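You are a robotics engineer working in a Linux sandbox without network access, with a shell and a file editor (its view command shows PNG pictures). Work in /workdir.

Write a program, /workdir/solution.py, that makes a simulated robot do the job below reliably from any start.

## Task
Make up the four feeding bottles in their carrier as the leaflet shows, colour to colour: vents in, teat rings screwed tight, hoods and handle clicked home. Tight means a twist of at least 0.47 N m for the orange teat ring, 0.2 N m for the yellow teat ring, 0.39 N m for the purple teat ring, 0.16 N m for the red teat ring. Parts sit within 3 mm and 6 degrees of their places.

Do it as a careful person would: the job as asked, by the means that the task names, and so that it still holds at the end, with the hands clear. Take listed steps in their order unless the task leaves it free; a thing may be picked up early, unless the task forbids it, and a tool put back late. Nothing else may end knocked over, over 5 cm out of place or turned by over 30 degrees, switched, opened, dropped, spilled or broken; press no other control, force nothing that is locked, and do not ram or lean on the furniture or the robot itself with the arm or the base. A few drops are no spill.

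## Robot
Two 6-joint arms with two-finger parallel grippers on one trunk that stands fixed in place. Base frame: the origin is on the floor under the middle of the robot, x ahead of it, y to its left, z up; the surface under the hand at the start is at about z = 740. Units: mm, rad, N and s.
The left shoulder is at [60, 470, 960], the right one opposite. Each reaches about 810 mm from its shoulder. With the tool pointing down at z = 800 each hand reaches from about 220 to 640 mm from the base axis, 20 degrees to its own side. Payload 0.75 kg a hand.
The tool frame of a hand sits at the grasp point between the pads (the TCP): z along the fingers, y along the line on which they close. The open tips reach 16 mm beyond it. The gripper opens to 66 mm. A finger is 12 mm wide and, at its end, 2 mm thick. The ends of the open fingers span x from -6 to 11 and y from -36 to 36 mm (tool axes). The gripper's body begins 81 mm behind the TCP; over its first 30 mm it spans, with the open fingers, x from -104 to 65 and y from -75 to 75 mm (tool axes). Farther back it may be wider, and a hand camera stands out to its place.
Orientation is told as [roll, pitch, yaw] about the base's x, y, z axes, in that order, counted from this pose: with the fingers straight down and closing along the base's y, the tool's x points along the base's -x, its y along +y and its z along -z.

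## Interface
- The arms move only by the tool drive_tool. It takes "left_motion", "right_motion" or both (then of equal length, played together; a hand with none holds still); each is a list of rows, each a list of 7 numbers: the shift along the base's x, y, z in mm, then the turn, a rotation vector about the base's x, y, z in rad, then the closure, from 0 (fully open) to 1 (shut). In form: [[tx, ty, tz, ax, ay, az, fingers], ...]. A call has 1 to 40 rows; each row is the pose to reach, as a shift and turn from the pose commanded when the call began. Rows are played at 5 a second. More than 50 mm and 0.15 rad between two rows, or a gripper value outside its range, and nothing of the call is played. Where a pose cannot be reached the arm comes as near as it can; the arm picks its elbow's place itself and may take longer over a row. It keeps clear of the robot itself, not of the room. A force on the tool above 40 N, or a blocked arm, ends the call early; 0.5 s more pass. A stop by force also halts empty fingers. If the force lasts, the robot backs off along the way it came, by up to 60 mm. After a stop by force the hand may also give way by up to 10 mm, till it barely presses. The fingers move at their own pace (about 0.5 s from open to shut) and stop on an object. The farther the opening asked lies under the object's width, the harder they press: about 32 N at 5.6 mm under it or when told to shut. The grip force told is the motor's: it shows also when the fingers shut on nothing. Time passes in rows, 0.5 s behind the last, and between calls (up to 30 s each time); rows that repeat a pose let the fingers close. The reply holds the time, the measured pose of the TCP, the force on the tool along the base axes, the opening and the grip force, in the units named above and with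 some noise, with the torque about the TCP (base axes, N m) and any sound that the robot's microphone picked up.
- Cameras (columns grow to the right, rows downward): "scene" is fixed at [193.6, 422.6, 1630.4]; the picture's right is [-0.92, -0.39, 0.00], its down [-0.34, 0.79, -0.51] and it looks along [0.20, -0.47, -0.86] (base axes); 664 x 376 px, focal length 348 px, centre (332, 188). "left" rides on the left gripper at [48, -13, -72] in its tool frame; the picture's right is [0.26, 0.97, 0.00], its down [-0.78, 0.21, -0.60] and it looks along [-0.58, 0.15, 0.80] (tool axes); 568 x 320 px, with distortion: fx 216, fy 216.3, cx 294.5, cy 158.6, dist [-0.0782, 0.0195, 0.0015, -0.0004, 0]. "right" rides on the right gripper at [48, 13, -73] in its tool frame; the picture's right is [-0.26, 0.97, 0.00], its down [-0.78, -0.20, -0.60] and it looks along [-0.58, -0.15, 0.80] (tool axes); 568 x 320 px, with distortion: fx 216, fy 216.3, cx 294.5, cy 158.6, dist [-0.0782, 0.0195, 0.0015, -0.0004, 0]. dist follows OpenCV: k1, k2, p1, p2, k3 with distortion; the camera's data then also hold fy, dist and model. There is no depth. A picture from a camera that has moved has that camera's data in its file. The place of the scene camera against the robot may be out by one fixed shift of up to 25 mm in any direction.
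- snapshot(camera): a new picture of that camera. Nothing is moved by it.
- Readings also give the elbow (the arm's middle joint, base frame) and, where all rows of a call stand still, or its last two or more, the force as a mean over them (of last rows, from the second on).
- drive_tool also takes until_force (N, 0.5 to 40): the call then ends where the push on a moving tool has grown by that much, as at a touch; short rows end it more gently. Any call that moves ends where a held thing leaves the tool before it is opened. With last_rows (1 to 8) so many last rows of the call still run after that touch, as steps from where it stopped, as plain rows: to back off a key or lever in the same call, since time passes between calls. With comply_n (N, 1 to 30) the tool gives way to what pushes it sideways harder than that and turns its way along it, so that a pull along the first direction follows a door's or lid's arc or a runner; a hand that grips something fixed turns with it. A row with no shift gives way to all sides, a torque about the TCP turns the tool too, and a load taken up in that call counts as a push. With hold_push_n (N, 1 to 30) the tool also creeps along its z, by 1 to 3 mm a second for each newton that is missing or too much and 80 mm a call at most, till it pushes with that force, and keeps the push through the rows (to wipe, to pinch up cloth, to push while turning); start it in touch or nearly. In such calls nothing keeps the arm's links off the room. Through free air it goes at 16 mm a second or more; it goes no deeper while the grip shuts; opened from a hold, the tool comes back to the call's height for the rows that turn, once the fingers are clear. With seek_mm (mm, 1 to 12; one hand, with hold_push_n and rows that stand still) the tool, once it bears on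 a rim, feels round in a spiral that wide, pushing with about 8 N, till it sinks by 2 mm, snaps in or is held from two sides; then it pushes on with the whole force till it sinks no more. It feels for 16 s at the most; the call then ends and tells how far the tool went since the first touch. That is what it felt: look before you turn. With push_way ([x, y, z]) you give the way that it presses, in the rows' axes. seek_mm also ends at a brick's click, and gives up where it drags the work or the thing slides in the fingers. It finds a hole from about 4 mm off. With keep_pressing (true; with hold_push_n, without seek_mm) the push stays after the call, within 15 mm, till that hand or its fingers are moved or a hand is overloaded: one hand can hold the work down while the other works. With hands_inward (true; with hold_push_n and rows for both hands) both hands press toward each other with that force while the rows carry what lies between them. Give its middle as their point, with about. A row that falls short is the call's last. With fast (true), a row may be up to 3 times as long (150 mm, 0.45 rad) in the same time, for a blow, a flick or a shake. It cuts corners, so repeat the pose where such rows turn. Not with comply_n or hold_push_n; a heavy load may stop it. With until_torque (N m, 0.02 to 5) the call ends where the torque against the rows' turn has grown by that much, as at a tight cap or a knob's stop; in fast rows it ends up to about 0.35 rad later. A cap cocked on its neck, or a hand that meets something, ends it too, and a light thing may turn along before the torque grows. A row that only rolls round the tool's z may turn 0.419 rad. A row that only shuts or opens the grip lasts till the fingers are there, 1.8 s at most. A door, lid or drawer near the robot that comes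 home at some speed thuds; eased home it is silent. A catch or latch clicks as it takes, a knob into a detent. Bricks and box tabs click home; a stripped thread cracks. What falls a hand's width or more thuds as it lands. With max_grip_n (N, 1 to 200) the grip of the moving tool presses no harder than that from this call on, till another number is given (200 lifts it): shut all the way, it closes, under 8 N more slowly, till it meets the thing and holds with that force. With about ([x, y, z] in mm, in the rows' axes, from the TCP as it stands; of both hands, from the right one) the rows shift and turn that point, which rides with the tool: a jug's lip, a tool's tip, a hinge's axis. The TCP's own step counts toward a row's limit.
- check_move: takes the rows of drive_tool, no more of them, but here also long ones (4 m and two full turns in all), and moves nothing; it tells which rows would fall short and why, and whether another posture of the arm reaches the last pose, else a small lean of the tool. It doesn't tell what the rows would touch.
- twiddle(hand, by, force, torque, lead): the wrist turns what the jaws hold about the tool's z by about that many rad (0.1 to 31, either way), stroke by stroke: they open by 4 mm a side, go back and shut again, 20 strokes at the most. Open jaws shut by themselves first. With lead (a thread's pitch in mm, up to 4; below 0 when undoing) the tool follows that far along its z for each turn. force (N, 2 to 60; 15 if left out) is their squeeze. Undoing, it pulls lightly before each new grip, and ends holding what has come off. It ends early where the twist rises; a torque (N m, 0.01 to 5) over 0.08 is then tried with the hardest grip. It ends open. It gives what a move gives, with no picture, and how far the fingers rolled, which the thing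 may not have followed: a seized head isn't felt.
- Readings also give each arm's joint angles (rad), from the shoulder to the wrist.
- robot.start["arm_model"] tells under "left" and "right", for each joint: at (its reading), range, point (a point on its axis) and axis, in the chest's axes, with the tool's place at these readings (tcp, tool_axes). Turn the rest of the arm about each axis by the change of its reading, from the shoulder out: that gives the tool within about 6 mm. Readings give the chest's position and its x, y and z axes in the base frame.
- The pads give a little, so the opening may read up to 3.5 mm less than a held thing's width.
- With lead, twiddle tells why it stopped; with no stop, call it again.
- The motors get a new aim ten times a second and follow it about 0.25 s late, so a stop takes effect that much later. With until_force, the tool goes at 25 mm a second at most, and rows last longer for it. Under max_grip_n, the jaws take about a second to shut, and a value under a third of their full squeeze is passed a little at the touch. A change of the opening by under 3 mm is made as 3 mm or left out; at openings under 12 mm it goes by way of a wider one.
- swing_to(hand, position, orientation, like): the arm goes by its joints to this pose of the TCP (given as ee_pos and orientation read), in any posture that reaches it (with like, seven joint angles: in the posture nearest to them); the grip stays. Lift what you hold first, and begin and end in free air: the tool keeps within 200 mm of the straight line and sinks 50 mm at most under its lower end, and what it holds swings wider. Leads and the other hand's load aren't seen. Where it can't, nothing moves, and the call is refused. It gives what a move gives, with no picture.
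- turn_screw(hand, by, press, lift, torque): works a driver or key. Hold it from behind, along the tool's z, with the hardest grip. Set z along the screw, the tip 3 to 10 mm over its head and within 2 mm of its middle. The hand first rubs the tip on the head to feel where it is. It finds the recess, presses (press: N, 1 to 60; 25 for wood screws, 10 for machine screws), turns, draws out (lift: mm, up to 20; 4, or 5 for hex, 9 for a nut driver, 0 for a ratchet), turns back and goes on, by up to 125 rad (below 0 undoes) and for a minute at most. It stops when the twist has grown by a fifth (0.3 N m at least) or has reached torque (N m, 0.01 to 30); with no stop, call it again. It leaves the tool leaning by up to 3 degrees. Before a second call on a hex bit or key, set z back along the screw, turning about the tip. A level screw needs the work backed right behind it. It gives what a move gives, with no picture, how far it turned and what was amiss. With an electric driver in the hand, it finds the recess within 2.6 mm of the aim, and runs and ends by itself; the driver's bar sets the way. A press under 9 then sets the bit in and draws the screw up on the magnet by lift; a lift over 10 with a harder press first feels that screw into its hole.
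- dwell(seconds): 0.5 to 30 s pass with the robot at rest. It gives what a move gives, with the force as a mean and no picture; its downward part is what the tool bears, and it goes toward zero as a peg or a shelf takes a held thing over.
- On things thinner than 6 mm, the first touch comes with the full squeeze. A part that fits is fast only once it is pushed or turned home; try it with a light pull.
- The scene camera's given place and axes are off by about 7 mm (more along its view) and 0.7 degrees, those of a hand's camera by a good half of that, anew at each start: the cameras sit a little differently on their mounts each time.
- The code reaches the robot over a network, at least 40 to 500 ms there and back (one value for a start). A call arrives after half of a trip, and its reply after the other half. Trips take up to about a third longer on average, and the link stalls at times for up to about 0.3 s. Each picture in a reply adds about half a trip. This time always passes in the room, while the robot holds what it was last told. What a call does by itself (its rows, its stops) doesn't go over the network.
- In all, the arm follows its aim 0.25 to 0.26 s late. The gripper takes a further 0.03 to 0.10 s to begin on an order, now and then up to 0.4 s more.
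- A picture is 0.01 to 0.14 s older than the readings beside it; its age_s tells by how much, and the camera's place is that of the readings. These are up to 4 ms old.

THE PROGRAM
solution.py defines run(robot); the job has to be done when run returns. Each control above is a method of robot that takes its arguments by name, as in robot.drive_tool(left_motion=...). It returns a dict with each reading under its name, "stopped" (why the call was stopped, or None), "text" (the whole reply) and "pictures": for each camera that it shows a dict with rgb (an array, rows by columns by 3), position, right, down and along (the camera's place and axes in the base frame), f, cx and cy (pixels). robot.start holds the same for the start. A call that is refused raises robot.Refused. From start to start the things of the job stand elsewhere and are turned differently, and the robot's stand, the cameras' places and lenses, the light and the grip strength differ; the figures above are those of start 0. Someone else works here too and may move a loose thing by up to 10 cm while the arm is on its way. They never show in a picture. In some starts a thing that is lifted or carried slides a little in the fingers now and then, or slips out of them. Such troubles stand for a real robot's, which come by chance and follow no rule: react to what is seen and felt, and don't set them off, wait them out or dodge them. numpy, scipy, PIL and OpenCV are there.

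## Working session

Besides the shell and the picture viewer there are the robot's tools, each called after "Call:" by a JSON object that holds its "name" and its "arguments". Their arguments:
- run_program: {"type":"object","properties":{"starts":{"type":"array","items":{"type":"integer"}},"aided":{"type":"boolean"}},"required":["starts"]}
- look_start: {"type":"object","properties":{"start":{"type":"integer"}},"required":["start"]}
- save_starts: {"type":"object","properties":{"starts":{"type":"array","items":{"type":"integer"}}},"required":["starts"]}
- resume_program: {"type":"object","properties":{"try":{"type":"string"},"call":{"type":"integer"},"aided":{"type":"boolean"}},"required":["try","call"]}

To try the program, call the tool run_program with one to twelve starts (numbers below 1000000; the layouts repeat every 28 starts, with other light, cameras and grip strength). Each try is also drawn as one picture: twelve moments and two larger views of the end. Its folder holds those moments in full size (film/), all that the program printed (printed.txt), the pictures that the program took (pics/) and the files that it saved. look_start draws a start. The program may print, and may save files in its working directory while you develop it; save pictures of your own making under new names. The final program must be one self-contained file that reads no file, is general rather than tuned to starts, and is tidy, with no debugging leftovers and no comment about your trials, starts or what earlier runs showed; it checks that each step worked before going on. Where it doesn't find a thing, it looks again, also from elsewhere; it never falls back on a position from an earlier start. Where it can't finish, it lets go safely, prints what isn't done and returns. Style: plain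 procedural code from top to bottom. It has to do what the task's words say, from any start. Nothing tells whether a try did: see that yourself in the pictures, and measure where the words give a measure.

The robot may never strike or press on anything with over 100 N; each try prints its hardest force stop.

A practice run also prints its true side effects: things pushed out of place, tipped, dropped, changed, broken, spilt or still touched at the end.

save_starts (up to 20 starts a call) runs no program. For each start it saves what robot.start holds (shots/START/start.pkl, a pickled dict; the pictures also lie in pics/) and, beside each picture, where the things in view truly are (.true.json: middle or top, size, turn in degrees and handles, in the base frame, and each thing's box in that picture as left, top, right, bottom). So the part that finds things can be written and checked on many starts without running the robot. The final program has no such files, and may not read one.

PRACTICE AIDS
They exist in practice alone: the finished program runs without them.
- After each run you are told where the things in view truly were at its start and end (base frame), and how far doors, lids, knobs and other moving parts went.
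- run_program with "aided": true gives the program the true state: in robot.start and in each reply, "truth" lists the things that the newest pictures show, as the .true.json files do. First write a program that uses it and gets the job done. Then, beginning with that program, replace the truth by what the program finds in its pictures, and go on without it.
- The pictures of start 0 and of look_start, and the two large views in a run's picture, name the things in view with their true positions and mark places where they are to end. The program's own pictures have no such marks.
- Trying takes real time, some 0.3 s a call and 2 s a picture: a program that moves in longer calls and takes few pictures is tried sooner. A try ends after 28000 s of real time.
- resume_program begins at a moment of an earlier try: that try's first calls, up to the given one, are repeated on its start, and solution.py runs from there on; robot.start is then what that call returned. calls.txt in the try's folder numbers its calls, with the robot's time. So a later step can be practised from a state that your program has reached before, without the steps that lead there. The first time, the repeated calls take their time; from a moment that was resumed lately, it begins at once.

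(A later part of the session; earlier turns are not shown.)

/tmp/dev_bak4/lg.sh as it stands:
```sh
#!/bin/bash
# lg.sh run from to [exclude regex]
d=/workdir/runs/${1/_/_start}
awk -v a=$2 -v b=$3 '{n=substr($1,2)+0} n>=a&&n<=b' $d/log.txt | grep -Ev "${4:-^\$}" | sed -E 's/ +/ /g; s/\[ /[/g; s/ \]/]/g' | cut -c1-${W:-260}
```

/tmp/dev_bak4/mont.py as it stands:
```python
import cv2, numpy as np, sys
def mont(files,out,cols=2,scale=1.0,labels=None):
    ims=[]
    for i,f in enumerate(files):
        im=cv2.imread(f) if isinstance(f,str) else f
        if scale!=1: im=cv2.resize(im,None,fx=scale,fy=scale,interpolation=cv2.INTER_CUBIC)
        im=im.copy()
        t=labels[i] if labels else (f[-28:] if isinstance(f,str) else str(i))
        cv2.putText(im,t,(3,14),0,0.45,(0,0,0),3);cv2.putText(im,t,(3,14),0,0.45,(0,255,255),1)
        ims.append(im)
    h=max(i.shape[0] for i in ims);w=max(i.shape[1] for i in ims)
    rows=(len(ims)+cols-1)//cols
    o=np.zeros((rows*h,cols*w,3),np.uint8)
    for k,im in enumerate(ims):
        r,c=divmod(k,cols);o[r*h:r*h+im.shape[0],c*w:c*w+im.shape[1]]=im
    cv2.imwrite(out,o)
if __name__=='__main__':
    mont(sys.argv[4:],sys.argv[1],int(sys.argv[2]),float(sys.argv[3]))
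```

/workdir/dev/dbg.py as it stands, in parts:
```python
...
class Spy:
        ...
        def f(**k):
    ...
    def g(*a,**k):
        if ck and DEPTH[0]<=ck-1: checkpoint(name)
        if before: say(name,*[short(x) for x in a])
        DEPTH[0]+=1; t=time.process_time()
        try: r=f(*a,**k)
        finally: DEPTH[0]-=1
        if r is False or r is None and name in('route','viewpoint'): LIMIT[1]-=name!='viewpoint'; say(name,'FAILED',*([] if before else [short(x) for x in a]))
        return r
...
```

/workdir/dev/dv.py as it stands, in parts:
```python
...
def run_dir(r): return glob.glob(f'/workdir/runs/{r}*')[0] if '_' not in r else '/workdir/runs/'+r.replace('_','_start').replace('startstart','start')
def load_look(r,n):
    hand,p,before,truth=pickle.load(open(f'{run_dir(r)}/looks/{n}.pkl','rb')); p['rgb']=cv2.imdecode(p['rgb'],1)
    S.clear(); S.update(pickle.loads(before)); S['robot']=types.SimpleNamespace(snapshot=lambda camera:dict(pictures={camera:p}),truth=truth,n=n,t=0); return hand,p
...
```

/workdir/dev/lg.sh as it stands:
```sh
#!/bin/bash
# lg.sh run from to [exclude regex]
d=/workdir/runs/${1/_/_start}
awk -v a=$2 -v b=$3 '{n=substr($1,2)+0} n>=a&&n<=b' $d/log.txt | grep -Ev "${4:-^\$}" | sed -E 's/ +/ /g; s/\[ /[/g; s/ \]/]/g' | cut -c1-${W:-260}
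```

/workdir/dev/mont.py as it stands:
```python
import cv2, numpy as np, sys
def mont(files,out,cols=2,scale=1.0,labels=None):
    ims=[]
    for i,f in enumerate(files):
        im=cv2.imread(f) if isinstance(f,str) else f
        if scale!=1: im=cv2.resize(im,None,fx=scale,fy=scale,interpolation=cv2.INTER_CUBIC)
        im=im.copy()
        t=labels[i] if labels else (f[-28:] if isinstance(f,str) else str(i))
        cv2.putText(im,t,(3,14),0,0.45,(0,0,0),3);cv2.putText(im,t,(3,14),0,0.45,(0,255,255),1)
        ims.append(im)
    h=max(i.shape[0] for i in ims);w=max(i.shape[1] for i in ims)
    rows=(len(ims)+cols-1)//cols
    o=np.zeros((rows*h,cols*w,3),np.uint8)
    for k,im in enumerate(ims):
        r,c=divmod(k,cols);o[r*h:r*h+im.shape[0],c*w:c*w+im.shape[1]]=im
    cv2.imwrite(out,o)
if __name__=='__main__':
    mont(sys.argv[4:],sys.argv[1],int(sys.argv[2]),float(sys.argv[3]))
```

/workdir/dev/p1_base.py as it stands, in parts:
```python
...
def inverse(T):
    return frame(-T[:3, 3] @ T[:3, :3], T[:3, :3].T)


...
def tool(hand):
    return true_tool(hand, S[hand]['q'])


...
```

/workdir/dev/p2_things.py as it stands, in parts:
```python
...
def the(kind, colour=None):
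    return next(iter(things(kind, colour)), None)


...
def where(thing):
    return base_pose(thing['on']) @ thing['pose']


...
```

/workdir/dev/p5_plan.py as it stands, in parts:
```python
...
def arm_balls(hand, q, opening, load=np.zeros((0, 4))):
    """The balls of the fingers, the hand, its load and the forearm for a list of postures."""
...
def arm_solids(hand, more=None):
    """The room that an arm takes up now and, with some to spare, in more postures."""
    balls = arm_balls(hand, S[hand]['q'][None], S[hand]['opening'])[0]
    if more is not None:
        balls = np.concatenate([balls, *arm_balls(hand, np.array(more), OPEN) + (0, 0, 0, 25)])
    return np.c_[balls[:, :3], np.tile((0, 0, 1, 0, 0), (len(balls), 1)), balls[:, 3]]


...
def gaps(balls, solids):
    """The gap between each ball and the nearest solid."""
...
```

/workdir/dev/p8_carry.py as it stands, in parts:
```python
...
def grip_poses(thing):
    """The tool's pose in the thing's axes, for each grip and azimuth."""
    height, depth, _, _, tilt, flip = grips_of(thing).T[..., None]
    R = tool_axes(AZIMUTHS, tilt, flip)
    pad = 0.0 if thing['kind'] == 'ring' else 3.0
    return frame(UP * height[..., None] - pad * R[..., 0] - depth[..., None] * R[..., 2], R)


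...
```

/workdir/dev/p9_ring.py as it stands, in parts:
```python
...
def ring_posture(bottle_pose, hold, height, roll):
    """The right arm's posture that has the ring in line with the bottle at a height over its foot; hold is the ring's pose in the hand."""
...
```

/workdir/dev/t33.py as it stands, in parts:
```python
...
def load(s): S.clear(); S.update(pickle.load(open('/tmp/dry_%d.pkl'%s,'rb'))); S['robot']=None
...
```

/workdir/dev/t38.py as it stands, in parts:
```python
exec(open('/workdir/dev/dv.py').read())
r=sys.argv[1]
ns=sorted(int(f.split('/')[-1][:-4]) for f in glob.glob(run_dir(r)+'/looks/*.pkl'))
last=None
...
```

View /workdir/v/a.png

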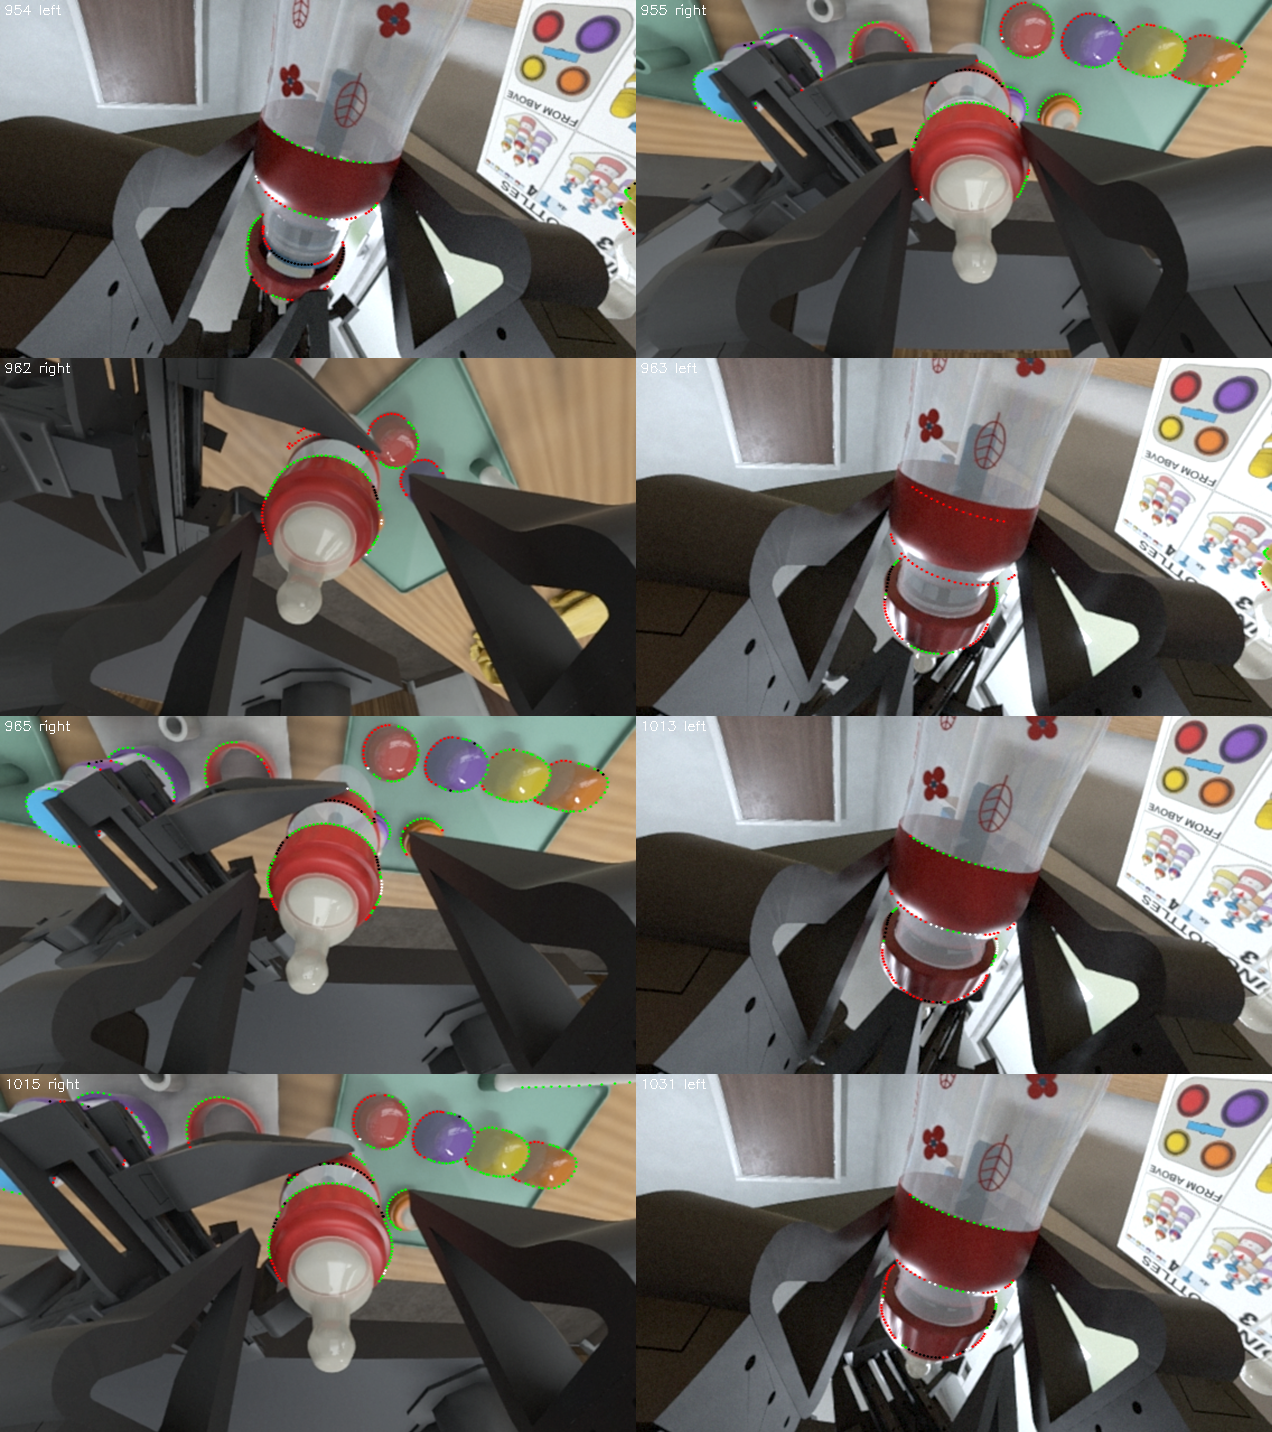

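```bash
cd /workdir/dev; cat > t39.py <<'E'
exec(open('/workdir/dev/dv.py').read())
r=sys.argv[1]; col=sys.argv[2]
ns=sorted(int(f.split('/')[-1][:-4]) for f in glob.glob(run_dir(r)+'/looks/*.pkl'))
for n in ns:
    if not int(sys.argv[3])<=n<=int(sys.argv[4]): continue
    hand,p,before,truth=pickle.load(open(f'{run_dir(r)}/looks/{n}.pkl','rb'))
    if n==ns[0] or len(sys.argv)>5: print([u for u in truth if col in u['name']])
    a=[u for u in truth if col in u['name'] and 'teat' in u['name']]; b=[u for u in truth if col in u['name'] and 'banded' in u['name']]
    print(n,hand[0],[(u['centre'],u['tilt'],u.get('turn')) for u in a+b], np.subtract(a[0]['centre'],b[0]['centre']) if a and b else '')
E
python3 t39.py 026_25 red 963 963 x;  python3 t39.py 026_25 red 940 1080; python3 t39.py 026_25 yellow 800 890
```

```text
[{'name': 'red banded bottle', 'centre': [393.0, -150.0, 863.0], 'size': [52.0, 50.0, 112.0], 'yaw': -150.0, 'tilt': 9, 'foot_top_z': [804.0, 923.0]}, {'name': 'red teat ring', 'centre': [387.0, -139.0, 940.0], 'size': [49.0, 48.0, 57.0], 'yaw': -67.0, 'tilt': 9, 'foot_top_z': [908.0, 973.0]}]
963 l [([387.0, -139.0, 940.0], 9, None), ([393.0, -150.0, 863.0], 9, None)] [-6. 11. 77.]
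941 r [([366.0, -154.0, 983.0], 1, None), ([392.0, -142.0, 857.0], 3, None)] [-26. -12. 126.]
942 l [([366.0, -154.0, 983.0], 1, None), ([392.0, -142.0, 857.0], 3, None)] [-26. -12. 126.]
944 l [([391.0, -139.0, 953.0], 2, None), ([392.0, -142.0, 856.0], 3, None)] [-1.  3. 97.]
945 r [([391.0, -139.0, 953.0], 2, None), ([392.0, -142.0, 856.0], 3, None)] [-1.  3. 97.]
951 r [([366.0, -157.0, 983.0], 3, None), ([395.0, -147.0, 864.0], 2, None)] [-29. -10. 119.]
952 l [([366.0, -156.0, 983.0], 3, None), ([395.0, -147.0, 864.0], 2, None)] [-29.  -9. 119.]
954 l [([393.0, -147.0, 960.0], 2, None), ([395.0, -148.0, 865.0], 3, None)] [-2.  1. 95.]
955 r [([393.0, -147.0, 960.0], 2, None), ([395.0, -148.0, 866.0], 3, None)] [-2.  1. 94.]
962 r [([387.0, -139.0, 940.0], 9, None), ([393.0, -150.0, 863.0], 9, None)] [-6. 11. 77.]
963 l [([387.0, -139.0, 940.0], 9, None), ([393.0, -150.0, 863.0], 9, None)] [-6. 11. 77.]
965 r [([387.0, -139.0, 942.0], 9, None), ([393.0, -150.0, 865.0], 9, None)] [-6. 11. 77.]
1012 r [([386.0, -142.0, 941.0], 8, None), ([394.0, -149.0, 868.0], 8, None)] [-8.  7. 73.]
1013 l [([386.0, -142.0, 941.0], 8, None), ([394.0, -149.0, 867.0], 8, None)] [-8.  7. 74.]
1015 r [([383.0, -143.0, 940.0], 8, None), ([391.0, -150.0, 867.0], 8, None)] [-8.  7. 73.]
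1030 r [([384.0, -144.0, 940.0], 7, None), ([390.0, -151.0, 867.0], 7, None)] [-6.  7. 73.]
1031 l [([384.0, -144.0, 940.0], 7, None), ([390.0, -151.0, 867.0], 7, None)] [-6.  7. 73.]
1035 l [([483.0, 315.0, 891.0], 1, None), ([482.0, 316.0, 817.0], 1, None)] [ 1. -1. 74.]
1043 l [([486.0, 316.0, 874.0], 0, None), ([486.0, 316.0, 800.0], 0, None)] [ 0.  0. 74.]
1047 l [([486.0, 316.0, 874.0], 0, None), ([486.0, 316.0, 800.0], 0, None)] [ 0.  0. 74.]
1049 l [([486.0, 316.0, 874.0], 0, None), ([486.0, 316.0, 800.0], 0, None)] [ 0.  0. 74.]
1055 l [([487.0, 318.0, 899.0], 0, None), ([487.0, 317.0, 825.0], 0, None)] [ 0.  1. 74.]
1058 r [([394.0, -71.0, 918.0], 1, None), ([395.0, -72.0, 844.0], 1, None)] [-1.  1. 74.]
1059 l [([394.0, -71.0, 918.0], 1, None), ([395.0, -72.0, 844.0], 1, None)] [-1.  1. 74.]
1063 r [([394.0, -70.0, 915.0], 1, None), ([395.0, -70.0, 842.0], 1, None)] [-1.  0. 73.]
1064 l [([394.0, -70.0, 916.0], 1, None), ([395.0, -70.0, 842.0], 1, None)] [-1.  0. 74.]
1073 l [([393.0, -72.0, 876.0], 0, None), ([393.0, -72.0, 802.0], 0, None)] [ 0.  0. 74.]
1074 r [([393.0, -72.0, 876.0], 0, None), ([393.0, -72.0, 802.0], 0, None)] [ 0.  0. 74.]
1078 l [([393.0, -72.0, 876.0], 0, None), ([393.0, -72.0, 802.0], 0, None)] [ 0.  0. 74.]
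800 r [([328.0, -149.0, 979.0], 2, None), ([356.0, -143.0, 856.0], 2, None)] [-28.  -6. 123.]
801 l [([328.0, -149.0, 979.0], 2, None), ([356.0, -143.0, 856.0], 2, None)] [-28.  -6. 123.]
803 l [([355.0, -143.0, 953.0], 1, None), ([356.0, -144.0, 856.0], 2, None)] [-1.  1. 97.]
804 r [([355.0, -143.0, 952.0], 1, None), ([356.0, -144.0, 856.0], 2, None)] [-1.  1. 96.]
809 r [([328.0, -155.0, 980.0], 2, None), ([357.0, -143.0, 857.0], 1, None)] [-29. -12. 123.]
810 l [([327.0, -155.0, 980.0], 2, None), ([357.0, -143.0, 857.0], 1, None)] [-30. -12. 123.]
812 l [([356.0, -143.0, 954.0], 3, None), ([357.0, -143.0, 857.0], 1, None)] [-1.  0. 97.]
813 r [([356.0, -143.0, 953.0], 3, None), ([357.0, -143.0, 857.0], 1, None)] [-1.  0. 96.]
818 r [([328.0, -154.0, 979.0], 1, None), ([358.0, -141.0, 856.0], 3, None)] [-30. -13. 123.]
819 l [([328.0, -154.0, 979.0], 1, None), ([358.0, -141.0, 856.0], 3, None)] [-30. -13. 123.]
821 l [([354.0, -142.0, 953.0], 1, None), ([358.0, -141.0, 856.0], 3, None)] [-4. -1. 97.]
822 r [([354.0, -142.0, 952.0], 1, None), ([358.0, -141.0, 856.0], 3, None)] [-4. -1. 96.]
831 r [([353.0, -140.0, 929.0], 2, None), ([355.0, -140.0, 854.0], 2, None)] [-2.  0. 75.]
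832 l [([353.0, -140.0, 929.0], 2, None), ([355.0, -140.0, 854.0], 2, None)] [-2.  0. 75.]
834 r [([353.0, -140.0, 930.0], 2, None), ([356.0, -140.0, 856.0], 2, None)] [-3.  0. 74.]
850 r [([352.0, -138.0, 926.0], 1, None), ([353.0, -138.0, 854.0], 1, None)] [-1.  0. 72.]
851 l [([352.0, -138.0, 926.0], 1, None), ([353.0, -138.0, 854.0], 1, None)] [-1.  0. 72.]
855 l [([328.0, 81.0, 884.0], 1, None), ([329.0, 82.0, 812.0], 1, None)] [-1. -1. 72.]
863 l [([337.0, 81.0, 868.0], 0, None), ([337.0, 81.0, 796.0], 0, None)] [ 0.  0. 72.]
865 r [([337.0, 81.0, 868.0], 0, None), ([337.0, 81.0, 796.0], 0, None)] [ 0.  0. 72.]
869 r [([337.0, 81.0, 868.0], 0, None), ([337.0, 81.0, 796.0], 0, None)] [ 0.  0. 72.]
875 r [([338.0, 80.0, 891.0], 1, None), ([338.0, 79.0, 819.0], 1, None)] [ 0.  1. 72.]
877 l [([482.0, -61.0, 913.0], 1, None), ([483.0, -61.0, 841.0], 1, None)] [-1.  0. 72.]
878 r [([482.0, -61.0, 913.0], 1, None), ([483.0, -61.0, 841.0], 1, None)] [-1.  0. 72.]
880 l [([481.0, -59.0, 911.0], 1, None), ([483.0, -58.0, 839.0], 1, None)] [-2. -1. 72.]
881 r [([481.0, -59.0, 911.0], 1, None), ([483.0, -58.0, 839.0], 1, None)] [-2. -1. 72.]
887 r [([482.0, -57.0, 874.0], 0, None), ([482.0, -57.0, 802.0], 0, None)] [ 0.  0. 72.]
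888 l [([482.0, -57.0, 874.0], 0, None), ([482.0, -57.0, 802.0], 0, None)] [ 0.  0. 72.]
```

```bash
cd /workdir; for r in 0 5 22; do echo "== $r"; W=150 dev/lg.sh 026_$r 0 2000 | grep -E "FAILED|turn |tighten|twist|heard|stopped|lean|screw_ring|click_h|hand_over|press " | sed -E 's/^\[([0-9]+) [0-9]+\]/\1/; s/left (-?[0-9.]+) .*/L\1/; s/drive stopped in row/stop/; s/the commanded pose.*//; s/the torque grew by the amount asked/torque/' | awk '{ if ($2=="twist") printf "%s/%s ", $3, $5; else printf "\n%s ", $0 }'; done | cut -c1-230 | head -230
```

```text
== 0

275 place FAILED 
305 place FAILED 
335 place FAILED 
365 place FAILED 
395 place FAILED 
395 fit_vent FAILED 
441 screw_ring purple ring 
500 turn [-2.2 0.1 111.5] -> [-1.4 0.3 104.1] q5 -0.94 True 0.15/-0.94 
501 turn [-1.4 0.3 104.1] -> [-2.2 1.3 102.9] q5 0.92 True 0.08/0.92 
502 turn [-2.2 1.3 102.9] -> [-0.5 1.3 101.6] q5 2.80 True 0.15/2.80 
512 !! stop 29 (right hand): torque;  
512 turn [-1.8 -1. 101.8] -> [1. 1.4 99.4] q5 0.85 False 
512 tighten 0.39 0.36/0.97 0.56/1.11 0.54/1.15 0.59/1.20 0.11/1.24 0.46/1.37 0.73/1.46 0.51/1.50 0.51/1.55 0.53/1.63 0.77/1.67 0.77/1.69 
574 screw_ring orange ring 
632 turn [-0.3 0.9 104.6] -> [-0.4 0.9 103.6] q5 -0.94 True 0.11/-0.94 
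633 turn [-0.4 0.9 103.6] -> [-0.8 1.4 102.6] q5 0.92 True 0.10/0.92 
634 turn [-0.8 1.4 102.6] -> [-0.3 1.2 101.1] q5 2.79 True 0.11/2.79 
644 !! stop 29 (right hand): torque;  
644 turn [-0.4 -0.2 99.8] -> [0.4 1.9 97.] q5 0.75 False 
644 tighten 0.47 0.57/0.86 0.68/0.92 0.72/0.94 0.72/0.96 
707 screw_ring red ring 
745 turn [-1.6 1.4 105.8] -> [-0.8 -0.5 103.4] q5 -0.94 True 0.12/-0.94 
746 turn [-0.8 -0.5 103.4] -> [-2.6 0. 102.4] q5 0.92 True 0.08/0.92 
747 turn [-2.6 0. 102.4] -> [-1.4 1.6 101.5] q5 2.78 True 0.13/2.78 
757 !! stop 29 (right hand): torque;  
757 turn [-1. -1.8 100.5] -> [1. 2.1 97.6] q5 0.84 False 
757 tighten 0.16 0.35/0.96 0.37/0.98 0.36/1.00 
793 screw_ring yellow ring 
829 turn [-0.3 0.6 104.7] -> [-0.6 0. 103.6] q5 -0.94 True 0.07/-0.94 
830 turn [-0.6 0. 103.6] -> [-1.3 0.8 102.2] q5 0.92 True 0.09/0.92 
831 turn [-1.3 0.8 102.2] -> [-1. 0.8 101.1] q5 2.79 True 0.13/2.79 
842 !! stop 29 (right hand): torque;  
842 turn [0. 2.2 100.6] -> [-1.7 0. 98.2] q5 0.72 False 
842 tighten 0.20 0.40/0.84 0.35/0.86 0.39/0.91 0.38/0.93 0.43/0.96 0.43/0.99 
874 click_hood red hood 
902 lean -10 [-0.9 0.5 -1.5] [2.1 2.1 8.1] True 
903 lean -18 [-3.7 0.7 -4.3] [0.6 0.7 11.9] True 
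904 lean -24 [-4.3 0.2 -5.7] [1.1 3.1 20.1] True 
905 lean -29 [-4.7 0.1 -6.] [3.9 7.3 24.5] True 
906 lean -34 [-5. -0. -6.2] [4.7 6.9 30.7] True 
907 lean -38 [-7.5 -2.7 -11.] [0.2 3.4 30.5] True 
912 confirm FAILED 
937 lean -10 [-0.8 -0.9 2.7] [0.4 0.3 7.] True 
938 lean -18 [-1.6 -1.7 -0.8] [-1.9 -1.1 15.4] True 
939 !! drive heard: snap 
939 lean -24 [-1.8 -2.7 -2.1] [1.8 2.7 19.7] True 
944 click_hood purple hood 
969 lean -10 [1.5 -2.6 3.9] [3.3 2.6 11.5] True 
970 lean -18 [-2. -2.9 -0.8] [4.4 4.3 15.3] True 
971 !! drive heard: snap 
971 lean -24 [-3.8 -2.5 -1.3] [-1.1 -0.8 20.3] True 
976 click_hood yellow hood 
1002 lean -10 [-0.7 -2.4 0.2] [-2. -1.6 8.6] True 
1003 lean -18 [-1.9 -3.4 -0.4] [-1. -0.6 16.7] True 
1004 !! drive heard: snap 
1004 lean -24 [-1.8 -3.5 -1.3] [3.7 4.6 23.4] True 
1009 click_hood orange hood 
1049 place FAILED 
1081 lean -10 [-1.7 -0.6 -0.3] [3.6 2.9 10.9] True 
1082 lean -18 [-2.4 -0.9 -0.7] [-3.5 -3.6 16.] True 
1083 !! drive heard: snap 
1083 lean -24 [-4. -0. -1.3] [-2.9 -3.5 20.7] True 
1088 click_handle handle 
1108 lean -10 [-0.1 -0.4 2.4] [-0.9 1.3 10.8] True 
1109 lean -18 [-0.7 -0.1 2.2] [4.3 2.7 17.9] True 
1110 !! drive heard: snap 
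1110 lean -24 [-0.5 -1. 1.4] [0.1 1.1 22.5] True == 5

256 screw_ring yellow ring 
315 turn [-0.2 -0.7 106.] -> [-0.4 -1.4 104.6] q5 -0.95 True 0.10/-0.95 
316 turn [-0.4 -1.4 104.6] -> [-0.8 -0.4 103.5] q5 0.93 True 0.09/0.93 
317 turn [-0.8 -0.4 103.5] -> [-0.5 -0.2 102.5] q5 2.80 True 0.09/2.80 
328 !! stop 28 (right hand): torque;  
328 turn [-0.5 0.6 103.2] -> [-0.7 -0.1 100.7] q5 0.64 False 
328 tighten 0.20 0.28/0.76 0.32/0.87 0.35/0.93 0.44/0.97 0.42/1.00 
378 screw_ring orange ring 
417 turn [0.7 0.1 105.5] -> [-0.2 0.4 104.2] q5 -0.94 True 0.05/-0.94 
418 turn [-0.2 0.4 104.2] -> [0.2 1.3 102.7] q5 0.93 True 0.09/0.93 
419 turn [0.2 1.3 102.7] -> [0.9 0.7 101.7] q5 2.80 True 0.10/2.80 
430 !! stop 25 (right hand): torque;  
430 turn [-0.3 0.7 99.8] -> [0.4 0.7 97.5] q5 0.60 False 
430 tighten 0.47 0.50/0.72 0.64/0.79 0.66/0.82 0.73/0.85 0.82/0.87 
467 screw_ring red ring 
529 turn [0. 0.4 106.2] -> [-0.8 -0.9 104.7] q5 -0.94 True 0.07/-0.94 
530 turn [-0.8 -0.9 104.7] -> [-1.6 -0.2 103.5] q5 0.93 True 0.10/0.93 
531 turn [-1.6 -0.2 103.5] -> [-0.6 0.6 102.5] q5 2.80 True 0.08/2.80 
542 !! stop 27 (right hand): torque;  
542 turn [-0. 0.6 102.8] -> [-1. 0.1 100.5] q5 0.71 False 
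542 tighten 0.16 0.27/0.83 0.36/0.91 0.37/0.94 
571 screw_ring purple ring 
607 turn [-0.2 0.8 105.8] -> [0.8 -0.7 104.7] q5 -0.93 True 0.11/-0.93 
608 turn [0.8 -0.7 104.7] -> [-0.5 -0.6 103.4] q5 0.93 True 0.08/0.93 
609 turn [-0.5 -0.6 103.4] -> [-0.6 0.6 102.1] q5 2.80 True 0.09/2.80 
619 !! stop 27 (right hand): torque;  
619 turn [-1.2 -0.3 100.6] -> [1.5 0.5 98.6] q5 0.62 False 
619 tighten 0.39 0.43/0.74 0.53/0.82 0.54/0.85 0.61/0.88 0.57/0.90 0.59/0.92 0.65/0.95 0.66/0.97 
653 click_hood orange hood 
717 lean -10 [-1.1 -1.4 3.3] [-1.3 1.2 10.4] True 
718 lean -18 [-3.9 -1.1 -1.] [4.6 -2.9 16.6] True 
719 lean -24 [-4.6 0.2 -1.4] [6.8 -4.6 21.4] True 
720 lean -29 [-5.2 2.4 -2.4] [2.4 -2.1 26.] True 
721 lean -34 [-5.4 3. -2.7] [6.1 -4.5 31.6] True 
722 !! stop 5 (left hand): the force on the tool passed its limit at 40 N (the readings are from after the stop); the commanded  
722 lean -38 [-5.8 2.4 -0.9] [1.1 -0.8 4.2] False 
727 press orange hood 48 
733 lean -10 [-1.2 4.2 -3.3] [2.2 -1.3 7.8] True 
734 lean -18 [-3.1 5.9 -4.7] [-0.6 0. 16.4] True 
735 !! drive heard: snap 
735 lean -24 [-4. 6.9 -5.5] [2.3 -1.8 21.9] True 
740 click_hood purple hood 
791 lean -10 [-0.7 1.8 -0.5] [1.4 0.1 6.4] True 
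792 lean -18 [-1.3 1.8 -1.5] [6.5 -4.5 14.] True 
793 !! drive heard: snap 
793 lean -24 [-3.3 3.1 -2.3] [8.2 -6.4 18.8] True 
798 click_hood yellow hood 
829 lean -10 [-0.7 -1.8 -0.7] [-4.2 -2.8 8.7] True 
830 lean -18 [-2.4 -2.1 -1.9] [3.6 4.2 16.5] True 
831 !! drive heard: snap 
831 lean -24 [-2. -3.8 -2.8] [2.3 2.3 21.1] True 
836 click_hood red hood 
863 lean -10 [-1.3 0.3 1.8] [-4.6 -2.8 6.7] True 
864 lean -18 [-2.4 -0.6 -1.] [3. 4.2 13.8] True 
865 lean -24 [-3.6 -1.2 -1.5] [2.8 6. 20.] True 
866 !! drive heard: snap 
866 lean -29 [-5.8 -0.6 -2.7] [2.9 5.8 26.3] True 
871 click_handle handle 
899 lean -10 [-1. 1.2 0.9] [-1.3 -1.1 9.7] True 
900 !! drive heard: snap 
900 lean -18 [0.7 -1.1 -0.8] [0.8 1.4 18.3] True == 22

273 place FAILED 
298 screw_ring yellow ring 
356 turn [1.2 0.3 104.5] -> [-1.5 -0.6 103.5] q5 -0.94 True 0.11/-0.94 
357 turn [-1.5 -0.6 103.5] -> [-1.9 1.5 102.5] q5 0.93 True 0.12/0.93 
358 turn [-1.9 1.5 102.5] -> [0. 1.2 101.] q5 2.80 True 0.11/2.80 
368 !! stop 27 (right hand): torque;  
368 turn [-0.9 -0.8 99.7] -> [-0.9 -0. 97.4] q5 0.69 False 
368 tighten 0.20 0.31/0.81 0.33/0.91 0.44/0.98 0.47/1.00 
424 screw_ring orange ring 
462 turn [0.6 -1. 106.5] -> [-1.1 -0.7 106.5] q5 -0.93 True 0.10/-0.93 
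463 turn [-1.1 -0.7 106.5] -> [-0.3 1.2 104.9] q5 0.94 True 0.13/0.94 
464 turn [-0.3 1.2 104.9] -> [0.3 0.4 103.9] q5 2.80 True 0.12/2.80 
475 turn [-1.1 -0.2 101.8] -> [-0.8 -0.8 98.6] q5 2.20 True 
484 !! stop 13 (right hand): torque;  
484 turn [1.6 0.1 97.5] -> [-1.9 -5.8 97.4] q5 -1.32 False 
484 tighten 0.47 0.54/-1.21 0.64/-1.13 0.65/-1.10 0.69/-1.07 0.65/-1.05 0.67/-1.02 0.69/-0.99 0.24/-0.95 0.50/-0.81 
519 screw_ring red ring 
555 turn [-0.4 -0.8 106.] -> [0.2 -1.9 104.4] q5 -0.94 True 0.13/-0.94 
556 turn [0.2 -1.9 104.4] -> [-1.1 -1.5 103.2] q5 0.93 True 0.12/0.93 
557 turn [-1.1 -1.5 103.2] -> [-0.7 0.3 101.9] q5 2.80 True 0.11/2.80 
568 turn [0.6 -1.6 102.3] -> [1.2 -1. 99.5] q5 2.20 True 
579 !! stop 3 (right hand): torque;  
579 turn [-0.1 -0.3 98.3] -> [-0.4 0.3 98.1] q5 -2.75 False 
579 tighten 0.16 0.37/-2.63 0.39/-2.61 
607 screw_ring purple ring 
643 turn [0.3 0.2 105.] -> [-1.6 -1. 103.4] q5 -0.94 True 0.11/-0.94 
644 turn [-1.6 -1. 103.4] -> [-2.1 0.3 102.3] q5 0.93 True 0.13/0.93 
645 turn [-2.1 0.3 102.3] -> [-0.6 1.1 101.3] q5 2.79 True 0.12/2.79 
655 !! stop 27 (right hand): torque;  
655 turn [-0.7 -0.2 99.6] -> [-2. 0.2 97.9] q5 0.71 False 
655 tighten 0.39 0.51/0.82 0.63/0.87 0.64/0.89 
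684 click_hood orange hood 
744 lean -10 [-1. 0.1 -0.4] [1.1 -0.7 7.5] True 
745 lean -18 [-1.4 0.3 -1.3] [-0.6 0.6 14.1] True 
746 !! drive heard: snap 
746 lean -24 [-1.6 0.2 -2.1] [9.6 -5.1 20.6] True 
751 click_hood purple hood 
797 lean -10 [-0.4 0.3 1.1] [-0.5 1.2 6.7] True 
798 !! drive heard: snap 
798 lean -18 [-1.4 0.7 -1.7] [0.7 0.3 14.2] True 
803 click_hood yellow hood 
872 lean -10 [-3.2 -4.2 5.3] [-2.5 3.9 10.3] True 
873 lean -18 [-4. -2.3 0.] [2.2 -1.1 16.8] True 
874 lean -24 [-3.5 -0.7 -0.4] [-0.4 3.6 22.6] True 
875 lean -29 [-3.5 -0.4 -0.6] [3.3 0. 27.6] True 
876 lean -34 [-6.7 1.7 -8.1] [-2.1 5.9 28.7] True 
877 lean -38 [-6.8 1.6 -8.2] [-0.4 5.3 32.5] True 
882 press yellow hood 48 
888 lean -10 [-1.2 1.4 0.2] [-0.4 0.7 9.1] True 
889 lean -18 [-3.6 2. -1.1] [2.4 -1.7 16.3] True 
890 !! drive heard: snap 
890 lean -24 [-4.3 2.6 -1.5] [0.6 0.1 22.7] True 
895 click_hood red hood 
948 lean -10 [-1. 0.2 4.6] [1.1 0. 10.7] True 
949 lean -18 [-1.4 -1.9 1.9] [0.4 0.6 17.4] True 
950 !! drive heard: snap 
950 lean -24 [-2.6 -2.2 -1.9] [-1.3 -0.7 22.4] True 
955 click_handle handle 
990 place FAILED 
1009 place FAILED 
1028 place FAILED 
1047 place FAILED 
1065 place FAILED 
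1084 place FAILED 
1084 place FAILED 
1084 place FAILED 
1084 click_handle FAILED 
1084 click_handle handle 
1084 place FAILED 
1084 place FAILED 
1084 place FAILED 
1084 place FAILED 
1084 place FAILED 
1084 place FAILED 
1084 place FAILED 
1084 place FAILED 
1084 click_handle FAILED 
1084 click_handle handle 
1084 place FAILED 
1084 place FAILED 
1084 place FAILED 
1084 place FAILED 
1084 place FAILED 
1084 place FAILED 
1084 place FAILED 
1084 place FAILED 
1084 click_handle FAILED 
1084 click_handle handle 
1084 place FAILED 
1084 place FAILED 
1084 place FAILED 
1084 place FAILED 
1084 place FAILED 
1084 place FAILED 
1084 place FAILED 
1084 place FAILED 
1084 click_handle FAILED 
```

```bash
cd /workdir/dev; python3 t39.py 026_22 red 545 610; python3 t39.py 026_22 orange 450 520; cd ..; W=200 dev/lg.sh 026_22 557 590 'put_down|swing'
```

```text
548 r [([454.0, -155.0, 1030.0], 2, None), ([481.0, -151.0, 907.0], 2, None)] [-27.  -4. 123.]
549 l [([454.0, -155.0, 1030.0], 2, None), ([482.0, -151.0, 907.0], 2, None)] [-28.  -4. 123.]
551 l [([484.0, -148.0, 1004.0], 3, None), ([482.0, -151.0, 907.0], 2, None)] [ 2.  3. 97.]
552 r [([484.0, -148.0, 1004.0], 3, None), ([482.0, -151.0, 907.0], 2, None)] [ 2.  3. 97.]
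560 r [([479.0, -150.0, 979.0], 1, None), ([480.0, -151.0, 904.0], 1, None)] [-1.  1. 75.]
561 l [([479.0, -150.0, 979.0], 1, None), ([480.0, -151.0, 904.0], 1, None)] [-1.  1. 75.]
563 r [([479.0, -150.0, 979.0], 1, None), ([481.0, -151.0, 903.0], 1, None)] [-2.  1. 76.]
571 r [([479.0, -150.0, 972.0], 1, None), ([480.0, -151.0, 899.0], 1, None)] [-1.  1. 73.]
572 l [([479.0, -150.0, 972.0], 1, None), ([480.0, -151.0, 899.0], 1, None)] [-1.  1. 73.]
574 r [([480.0, -150.0, 972.0], 1, None), ([481.0, -151.0, 900.0], 1, None)] [-1.  1. 72.]
585 r [([480.0, -149.0, 971.0], 1, None), ([481.0, -150.0, 899.0], 1, None)] [-1.  1. 72.]
586 l [([480.0, -149.0, 971.0], 1, None), ([481.0, -150.0, 899.0], 1, None)] [-1.  1. 72.]
591 r [([495.0, 70.0, 915.0], 2, None), ([493.0, 69.0, 843.0], 2, None)] [ 2.  1. 72.]
592 l [([495.0, 70.0, 915.0], 2, None), ([493.0, 69.0, 843.0], 2, None)] [ 2.  1. 72.]
596 r [([498.0, 74.0, 908.0], 1, None), ([497.0, 74.0, 836.0], 1, None)] [ 1.  0. 72.]
597 l [([498.0, 74.0, 909.0], 1, None), ([497.0, 74.0, 837.0], 1, None)] [ 1.  0. 72.]
606 l [([498.0, 73.0, 874.0], 0, None), ([498.0, 73.0, 802.0], 0, None)] [ 0.  0. 72.]
607 r [([498.0, 73.0, 874.0], 0, None), ([498.0, 73.0, 802.0], 0, None)] [ 0.  0. 72.]
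609 l [([498.0, 73.0, 874.0], 0, None), ([498.0, 73.0, 802.0], 0, None)] [ 0.  0. 72.]
453 r [([448.0, -148.0, 1025.0], 4, None), ([481.0, -143.0, 903.0], 2, None)] [-33.  -5. 122.]
454 l [([448.0, -148.0, 1026.0], 4, None), ([481.0, -143.0, 903.0], 2, None)] [-33.  -5. 123.]
456 l [([479.0, -140.0, 1000.0], 3, None), ([481.0, -143.0, 903.0], 2, None)] [-2.  3. 97.]
457 r [([479.0, -141.0, 1000.0], 3, None), ([481.0, -143.0, 903.0], 2, None)] [-2.  2. 97.]
467 r [([478.0, -143.0, 978.0], 2, None), ([480.0, -145.0, 901.0], 2, None)] [-2.  2. 77.]
468 l [([478.0, -143.0, 978.0], 2, None), ([480.0, -144.0, 901.0], 2, None)] [-2.  1. 77.]
470 r [([478.0, -143.0, 977.0], 2, None), ([480.0, -144.0, 901.0], 2, None)] [-2.  1. 76.]
478 r [([478.0, -144.0, 973.0], 1, None), ([479.0, -144.0, 900.0], 1, None)] [-1.  0. 73.]
479 l [([478.0, -144.0, 973.0], 1, None), ([479.0, -144.0, 899.0], 1, None)] [-1.  0. 74.]
481 r [([479.0, -143.0, 972.0], 1, None), ([479.0, -144.0, 899.0], 1, None)] [ 0.  1. 73.]
497 r [([477.0, -137.0, 969.0], 0, None), ([477.0, -138.0, 897.0], 0, None)] [ 0.  1. 72.]
498 l [([477.0, -137.0, 969.0], 0, None), ([477.0, -138.0, 897.0], 0, None)] [ 0.  1. 72.]
503 r [([578.0, 167.0, 918.0], 3, None), ([581.0, 169.0, 846.0], 3, None)] [-3. -2. 72.]
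504 l [([578.0, 167.0, 918.0], 3, None), ([581.0, 169.0, 846.0], 3, None)] [-3. -2. 72.]
508 r [([583.0, 171.0, 907.0], 3, None), ([585.0, 169.0, 835.0], 3, None)] [-2.  2. 72.]
509 l [([583.0, 171.0, 907.0], 3, None), ([585.0, 169.0, 835.0], 3, None)] [-2.  2. 72.]
518 l [([585.0, 166.0, 874.0], 0, None), ([585.0, 166.0, 802.0], 0, None)] [ 0.  0. 72.]
519 r [([585.0, 166.0, 874.0], 0, None), ([585.0, 166.0, 802.0], 0, None)] [ 0.  0. 72.]
[557 760] turn [-1.1 -1.5 103.2] -> [-0.7 0.3 101.9] q5 2.80 True
[557 760] twist 0.11 q5 2.80 left -0.10 [0.5 -1.1 120.9] 46.8
[557 760] release_ring red bottle red ring [483.5 -155.8 851.1] [2.7 0.4 18.9]
[560 763] look r 0.2s ok6 rB*6(1,-1,1|1)
[561 763] look l 0.2s ok0 rR3 rB*4(1,0,0|1)
[561 763] run_down red bottle red ring
[563 767] look r 0.2s ok7 oH4 rB*5(1,-1,2|1)
[567 772] shut r 48.1 8.3
[568 784] turn [0.6 -1.6 102.3] -> [1.2 -1. 99.5] q5 2.20 True
[568 784] release_ring red bottle red ring [483.2 -156. 848.8] [0. 0. 16.]
[571 786] look r 0.3s ok1 Ha4 rB*4(3,0,1|2)
[572 786] look l 0.2s ok0 rR4 rB*3(3,-1,2|2)
[572 786] run_down red bottle red ring
[574 790] look r 0.4s ok7 oH4 rB*0(2,-1,1|2)
[578 796] shut r 47.5 7.3
[579 797] !! drive stopped in row 3 (right hand): the torque grew by the amount asked; the commanded pose is now the measured one
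[579 797] turn [-0.1 -0.3 98.3] -> [-0.4 0.3 98.1] q5 -2.75 False
[579 797] tighten 0.16
[581 799] twist 0.37 q5 -2.63 left -0.25 [-0.1 0.1 113.9] 46.6
[582 800] twist 0.39 q5 -2.61 left -0.25 [0. -0. 114.] 46.6
[582 800] release_ring red bottle red ring [484.9 -156. 845.5] [0. 0. 16.]
[585 803] look r 0.4s ok8 oH4 rB*0(3,-2,1|2)
[586 803] look l 0.2s ok1 rR4 rB*5(3,-1,1|1)
[587 805] rest right
[588 810] seat_bottle red bottle
[588 810] place left carrier [45. -45. 6.]
```

```bash
cd /workdir/dev; cat > t40.py <<'E'
exec(open('/workdir/dev/dv.py').read())
for r,n,col in (('026_25',1015,'red'),('026_25',965,'red'),('026_25',834,'yellow'),('026_22',563,'red')):
    load_look(r,n); b=the('bottle',col); g=the('ring',col)
    hold=inverse(grip_poses(g)[0,0])
    out=[]
    for roll in np.arange(-2.8,2.9,.2):
        q=ring_posture(where(b),hold,g['pose'][2,3]-3,roll)
        B=arm_balls('right',q[None],47)[0]; gp=gaps(B[28:],arm_solids('left')); out.append((int(gp.min()),int(gp.argmin())))
    print(r,n,'tilt in hand',np.degrees(b['pose'][2,2]).round(1),'tool z',tool('left')[2,2],out)
E
python3 t40.py
```

```text
026_25 1015 tilt in hand -8.7 tool z -0.026278947418270176 [(-1, 0), (0, 0), (0, 0), (7, 0), (17, 0), (17, 12), (7, 12), (4, 12), (4, 13), (4, 13), (9, 13), (20, 13), (14, 5), (5, 5), (0, 5), (-1, 5), (-1, 11), (0, 11), (2, 11), (10, 11), (13, 22), (7, 22), (6, 22), (7, 22), (11, 22), (18, 22), (28, 22), (22, 6), (11, 6)]
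026_25 965 tilt in hand -4.5 tool z -0.028320760028162716 [(8, 0), (8, 0), (12, 0), (20, 0), (30, 0), (22, 12), (16, 12), (16, 13), (16, 13), (16, 13), (24, 13), (28, 5), (18, 5), (11, 5), (8, 5), (8, 5), (9, 11), (9, 11), (14, 11), (22, 11), (18, 22), (15, 22), (15, 22), (16, 22), (21, 22), (29, 22), (30, 0), (25, 6), (16, 6)]
026_25 834 tilt in hand -5.0 tool z -0.05468184457043631 [(21, 0), (30, 0), (25, 12), (15, 12), (12, 12), (12, 13), (13, 13), (18, 13), (30, 0), (27, 5), (18, 5), (13, 5), (13, 5), (13, 11), (13, 11), (16, 11), (24, 11), (26, 22), (21, 22), (21, 22), (21, 22), (25, 22), (30, 0), (30, 0), (30, 0), (24, 6), (17, 6), (13, 6), (13, 6)]
026_22 563 tilt in hand -2.0 tool z -0.008541398935099321 [(27, 0), (30, 0), (30, 0), (21, 12), (19, 12), (19, 13), (19, 13), (24, 13), (30, 0), (30, 0), (24, 5), (20, 5), (19, 5), (19, 11), (19, 11), (22, 11), (29, 11), (30, 0), (27, 22), (27, 22), (27, 22), (30, 0), (30, 0), (30, 0), (30, 0), (30, 0), (23, 6), (19, 6), (19, 6)]
```

```bash
cd /workdir; W=170 dev/lg.sh 026_0 874 930 'put_down|swing|lean'; W=170 dev/lg.sh 026_0 1009 1081 'put_down|swing|lean'
```

```text
[874 1276] look r 0.2s ok9 
[874 1276] seen at [-0.7 1.1 0.1] [-0.6 -0.4]
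[874 1276] click_hood red hood
[874 1276] grip h14 tilt 40 flip 1
[874 1276] pick right red hood 8 61
[876 1281] look r 0.2s ok3 
[879 1284] look r 0.1s ok0 rH4 pH4
[883 1289] shut r 41.1 29.7
[885 1291] look r 0.2s ok2 
[885 1291] place right red ring [0. 0. 14.]
[890 1303] look l 0.2s ok11 
[891 1303] look r 0.2s ok4 rH*4
[895 1307] look l 0.3s ok12 
[896 1307] look r 0.2s ok3 rH*4 rR4
[899 1312] settle [0.9 -0.1 0.3] -> [-0.3 -1.3 -2. -1. 0.3 0.] 3
[900 1313] lower 34 [0.2 0.7 -0.8] [-0.2 -1.1 2.6] True
[901 1315] lower 4 [1.1 0.7 -0.1] [1. 0.9 1.5] True
[901 1315] settle [-1.1 -0.7 0.1] -> [-1.1 -0.7 0.1 0.5 0.4 -0.2] 0
[910 1330] confirm red hood [0. 0. 14.] right
[911 1330] look r 0.2s ok7 
[912 1330] look l 0.2s ok9 pH4
[912 1330] seen at [2.1 -3.8 2.8] [1.9 -3.4]
[912 1330] confirm FAILED
[912 1330] grip h14 tilt 40 flip 0
[912 1330] pick right red hood 7 63
[914 1338] look r 0.2s ok5 
[917 1342] settle [-1.1 -1. -0.4] -> [-1.9 2.9 0.2 0.5 -0. 0.8] 2
[918 1342] look r 0.2s ok4 rB4
[921 1346] settle [-6.5 4.2 -0.4] -> [-0.2 1.6 0.2 0.3 0.4 -0.2] 2
[922 1347] shut r 46.0 31.9
[924 1349] look r 0.2s ok1 rR3
[924 1349] place right red ring [0. 0. 14.]
[926 1353] look l 0.3s ok13 oR8(0,-2,0|1) yR6(-1,-3,0|1)
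[927 1353] look r 0.1s ok2 
[930 1358] settle [-4.6 6.1 -1.8] -> [-2.6 -0.5 -7.6 -0.6 1.1 0.4] 3
[1009 1471] look l 0.3s ok11 yH5(1,-3,3|0) rR7(-1,-3,1|0) yR6(1,-3,1|0) rB8(-1,-3,1|0)
[1009 1471] seen at [0.4 -0.5 1.9] [-0.4 0.]
[1009 1471] click_hood orange hood
[1009 1471] grip h14 tilt 10 flip 0
[1009 1471] pick right orange hood 1 67
[1011 1480] look r 0.2s ok1 
[1014 1484] settle [1.2 -0.8 0.4] -> [1. -2.4 0.1 0.2 -0.4 -0.7] 2
[1015 1484] look r 0.2s ok1 
[1017 1488] shut r 40.6 30.5
[1019 1489] look r 0.4s ok0 oH*1(-1,0,0|0)
[1019 1489] place right orange ring [0. 0. 14.]
[1021 1497] look l 0.2s ok11 oH*6(0,-1,1|-5) yH7(0,-1,3|0) pH7(-1,-1,2|1) rR7(-1,-2,1|0) rB8(0,-3,1|0)
[1022 1497] look r 0.6s ok6 oH*6(2,0,-1|3) yH6(0,-2,3|0) yR7(1,-2,0|0) oB4 yB4(1,-2,1|0)
[1025 1502] settle [-1.1 -5. -3.2] -> [-0.2 1. 0.8 0.6 -0.3 0.3] 3
[1026 1502] look l 0.3s ok11 oH*5(1,-2,0|-10) yH8(0,-1,2|0) pH7(-1,-1,2|1) rR7(-1,-3,1|0) rB8(-1,-3,1|0)
[1027 1502] look r 0.3s ok5 oH*5(2,-1,0|-10) yH7(0,-1,2|0) yB4(1,-2,1|0)
[1030 1507] settle [-0. 0.4 0.4] -> [0.6 -1.1 0.3 -0.3 -0.4 -0.2] 3
[1031 1509] lower 34 [-1. -1.4 -4.4] [-2. -2.8 0.4] True
[1032 1510] lower 4 [-0.6 1.5 5.4] [-0.5 0.7 10.1] False
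[1034 1512] look l 0.3s ok11 oH*5(1,-2,-1|-11) yH8(0,-1,2|0) pH7(-1,-1,2|1) rR7(-1,-2,1|0) rB8(0,-3,1|0)
[1035 1512] look r 0.3s ok5 oH*4(1,-1,0|-11) yH7(0,-1,2|0) yB4(1,-2,1|0)
[1038 1517] settle [0.7 1.9 -2.3] -> [0.1 0.5 1.4 0.7 -0.2 -0.2] 3
[1039 1518] lower 34 [-1.4 0.7 -0.1] [0.9 0.5 2.2] True
[1040 1520] lower 4 [2.7 0.1 6.2] [0.5 1.4 9.5] False
[1042 1522] look l 0.2s ok11 oH*5(1,-1,-1|-10) yH8(-1,-1,2|0) pH7(-1,-1,2|1) rR7(-1,-2,1|0) rB8(-1,-3,1|0)
[1043 1522] look r 0.4s ok5 oH*4(1,0,0|-9) yH7(0,-1,3|1) yB4(1,-2,1|0)
[1046 1526] settle [-1.7 2.4 -3.1] -> [-0.6 2.2 1. 0.5 -0.4 0.2] 3
[1047 1528] lower 34 [1.5 -0.2 0.2] [1.1 0.1 1.8] True
[1048 1530] lower 4 [1. 2. 5.5] [3.5 2.5 11.1] False
[1049 1532] place FAILED
[1049 1532] place right orange ring [0. 0. 14.]
[1051 1534] look l 0.3s ok10 oH*6(0,-1,0|-9) yH8(-1,-1,2|1) pH7(-2,-1,2|1) pR7(-1,0,2|1) rR7(-1,-2,1|0) pB6(-1,0,2|1) rB8(-1,-2,1|0)
[1052 1534] look r 0.2s ok5 oH*4(0,0,1|-9)
[1055 1538] settle [0.9 -0.8 -4.4] -> [-0.7 0.4 2. 0.4 0.2 -0.3] 3
[1056 1538] look l 0.2s ok11 oH*5(0,-1,0|-8) yH8(-1,-1,2|1) pH7(-2,-1,2|1) pR7(-1,0,2|1) rR7(-1,-2,1|0) pB6(-1,0,2|1) rB8(-1,-2,1|0)
[1057 1538] look r 0.2s ok5 oH*4(0,0,1|-7) oB4
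[1060 1543] settle [-0.8 -0.4 1.7] -> [-0.3 -2.4 -1.3 -0.7 0. -0.5] 3
[1061 1545] lower 34 [-0.1 -0.1 1.8] [1. 0.2 2.9] True
[1062 1546] lower 4 [0.1 1.7 5.4] [1.3 1.3 8.1] False
[1064 1548] look l 0.3s ok10 oH*6(0,-2,0|-7) yH8(-1,-1,2|1) pH7(-2,-1,2|1) pR7(-1,0,2|1) rR7(-1,-2,1|0) pB6(-1,0,2|1) rB8(-1,-2,1|1)
[1065 1548] look r 0.3s ok6 oH*4(0,-1,1|-6)
[1068 1553] settle [0.2 0. -2.6] -> [1.5 -0.3 2.9 0.2 -0.4 -0.6] 3
[1069 1553] look l 0.5s ok11 oH*6(0,0,0|-5) yH8(-1,-1,2|1) pH7(-2,-1,2|1) pR7(-1,0,2|1) rR7(-1,-2,1|0) pB6(-1,0,2|0) rB8(-1,-2,1|0)
[1070 1553] look r 0.3s ok8 oH*5(0,0,1|-5) pH5(-2,-1,2|1) rR3(-1,-2,1|0)
[1073 1558] settle [1.6 -0.8 2.] -> [-2.1 -0.7 0.4 -0.3 0.2 0.] 3
[1074 1558] look l 0.3s ok10 oH*7(0,0,1|-4) yH8(-1,-1,2|1) pH7(-2,-1,2|1) pR7(-2,0,2|1) rR7(-1,-2,1|0) pB6(-1,-1,2|0) rB8(-1,-2,1|0)
[1075 1558] look r 0.2s ok8 oH*6(-1,0,0|-4) pH7(-2,-1,2|1) rR0(-1,-2,1|0)
[1078 1563] lower 34 [-0.2 0.2 1.6] [0.8 1.3 1.4] True
[1079 1565] lower 4 [-1.5 -0.2 -0.7] [0.3 -0.3 1.3] True
[1080 1566] settle [1.5 0.2 0.7] -> [0.7 -0.8 1.3 0. -0.1 -0.1] 1
```

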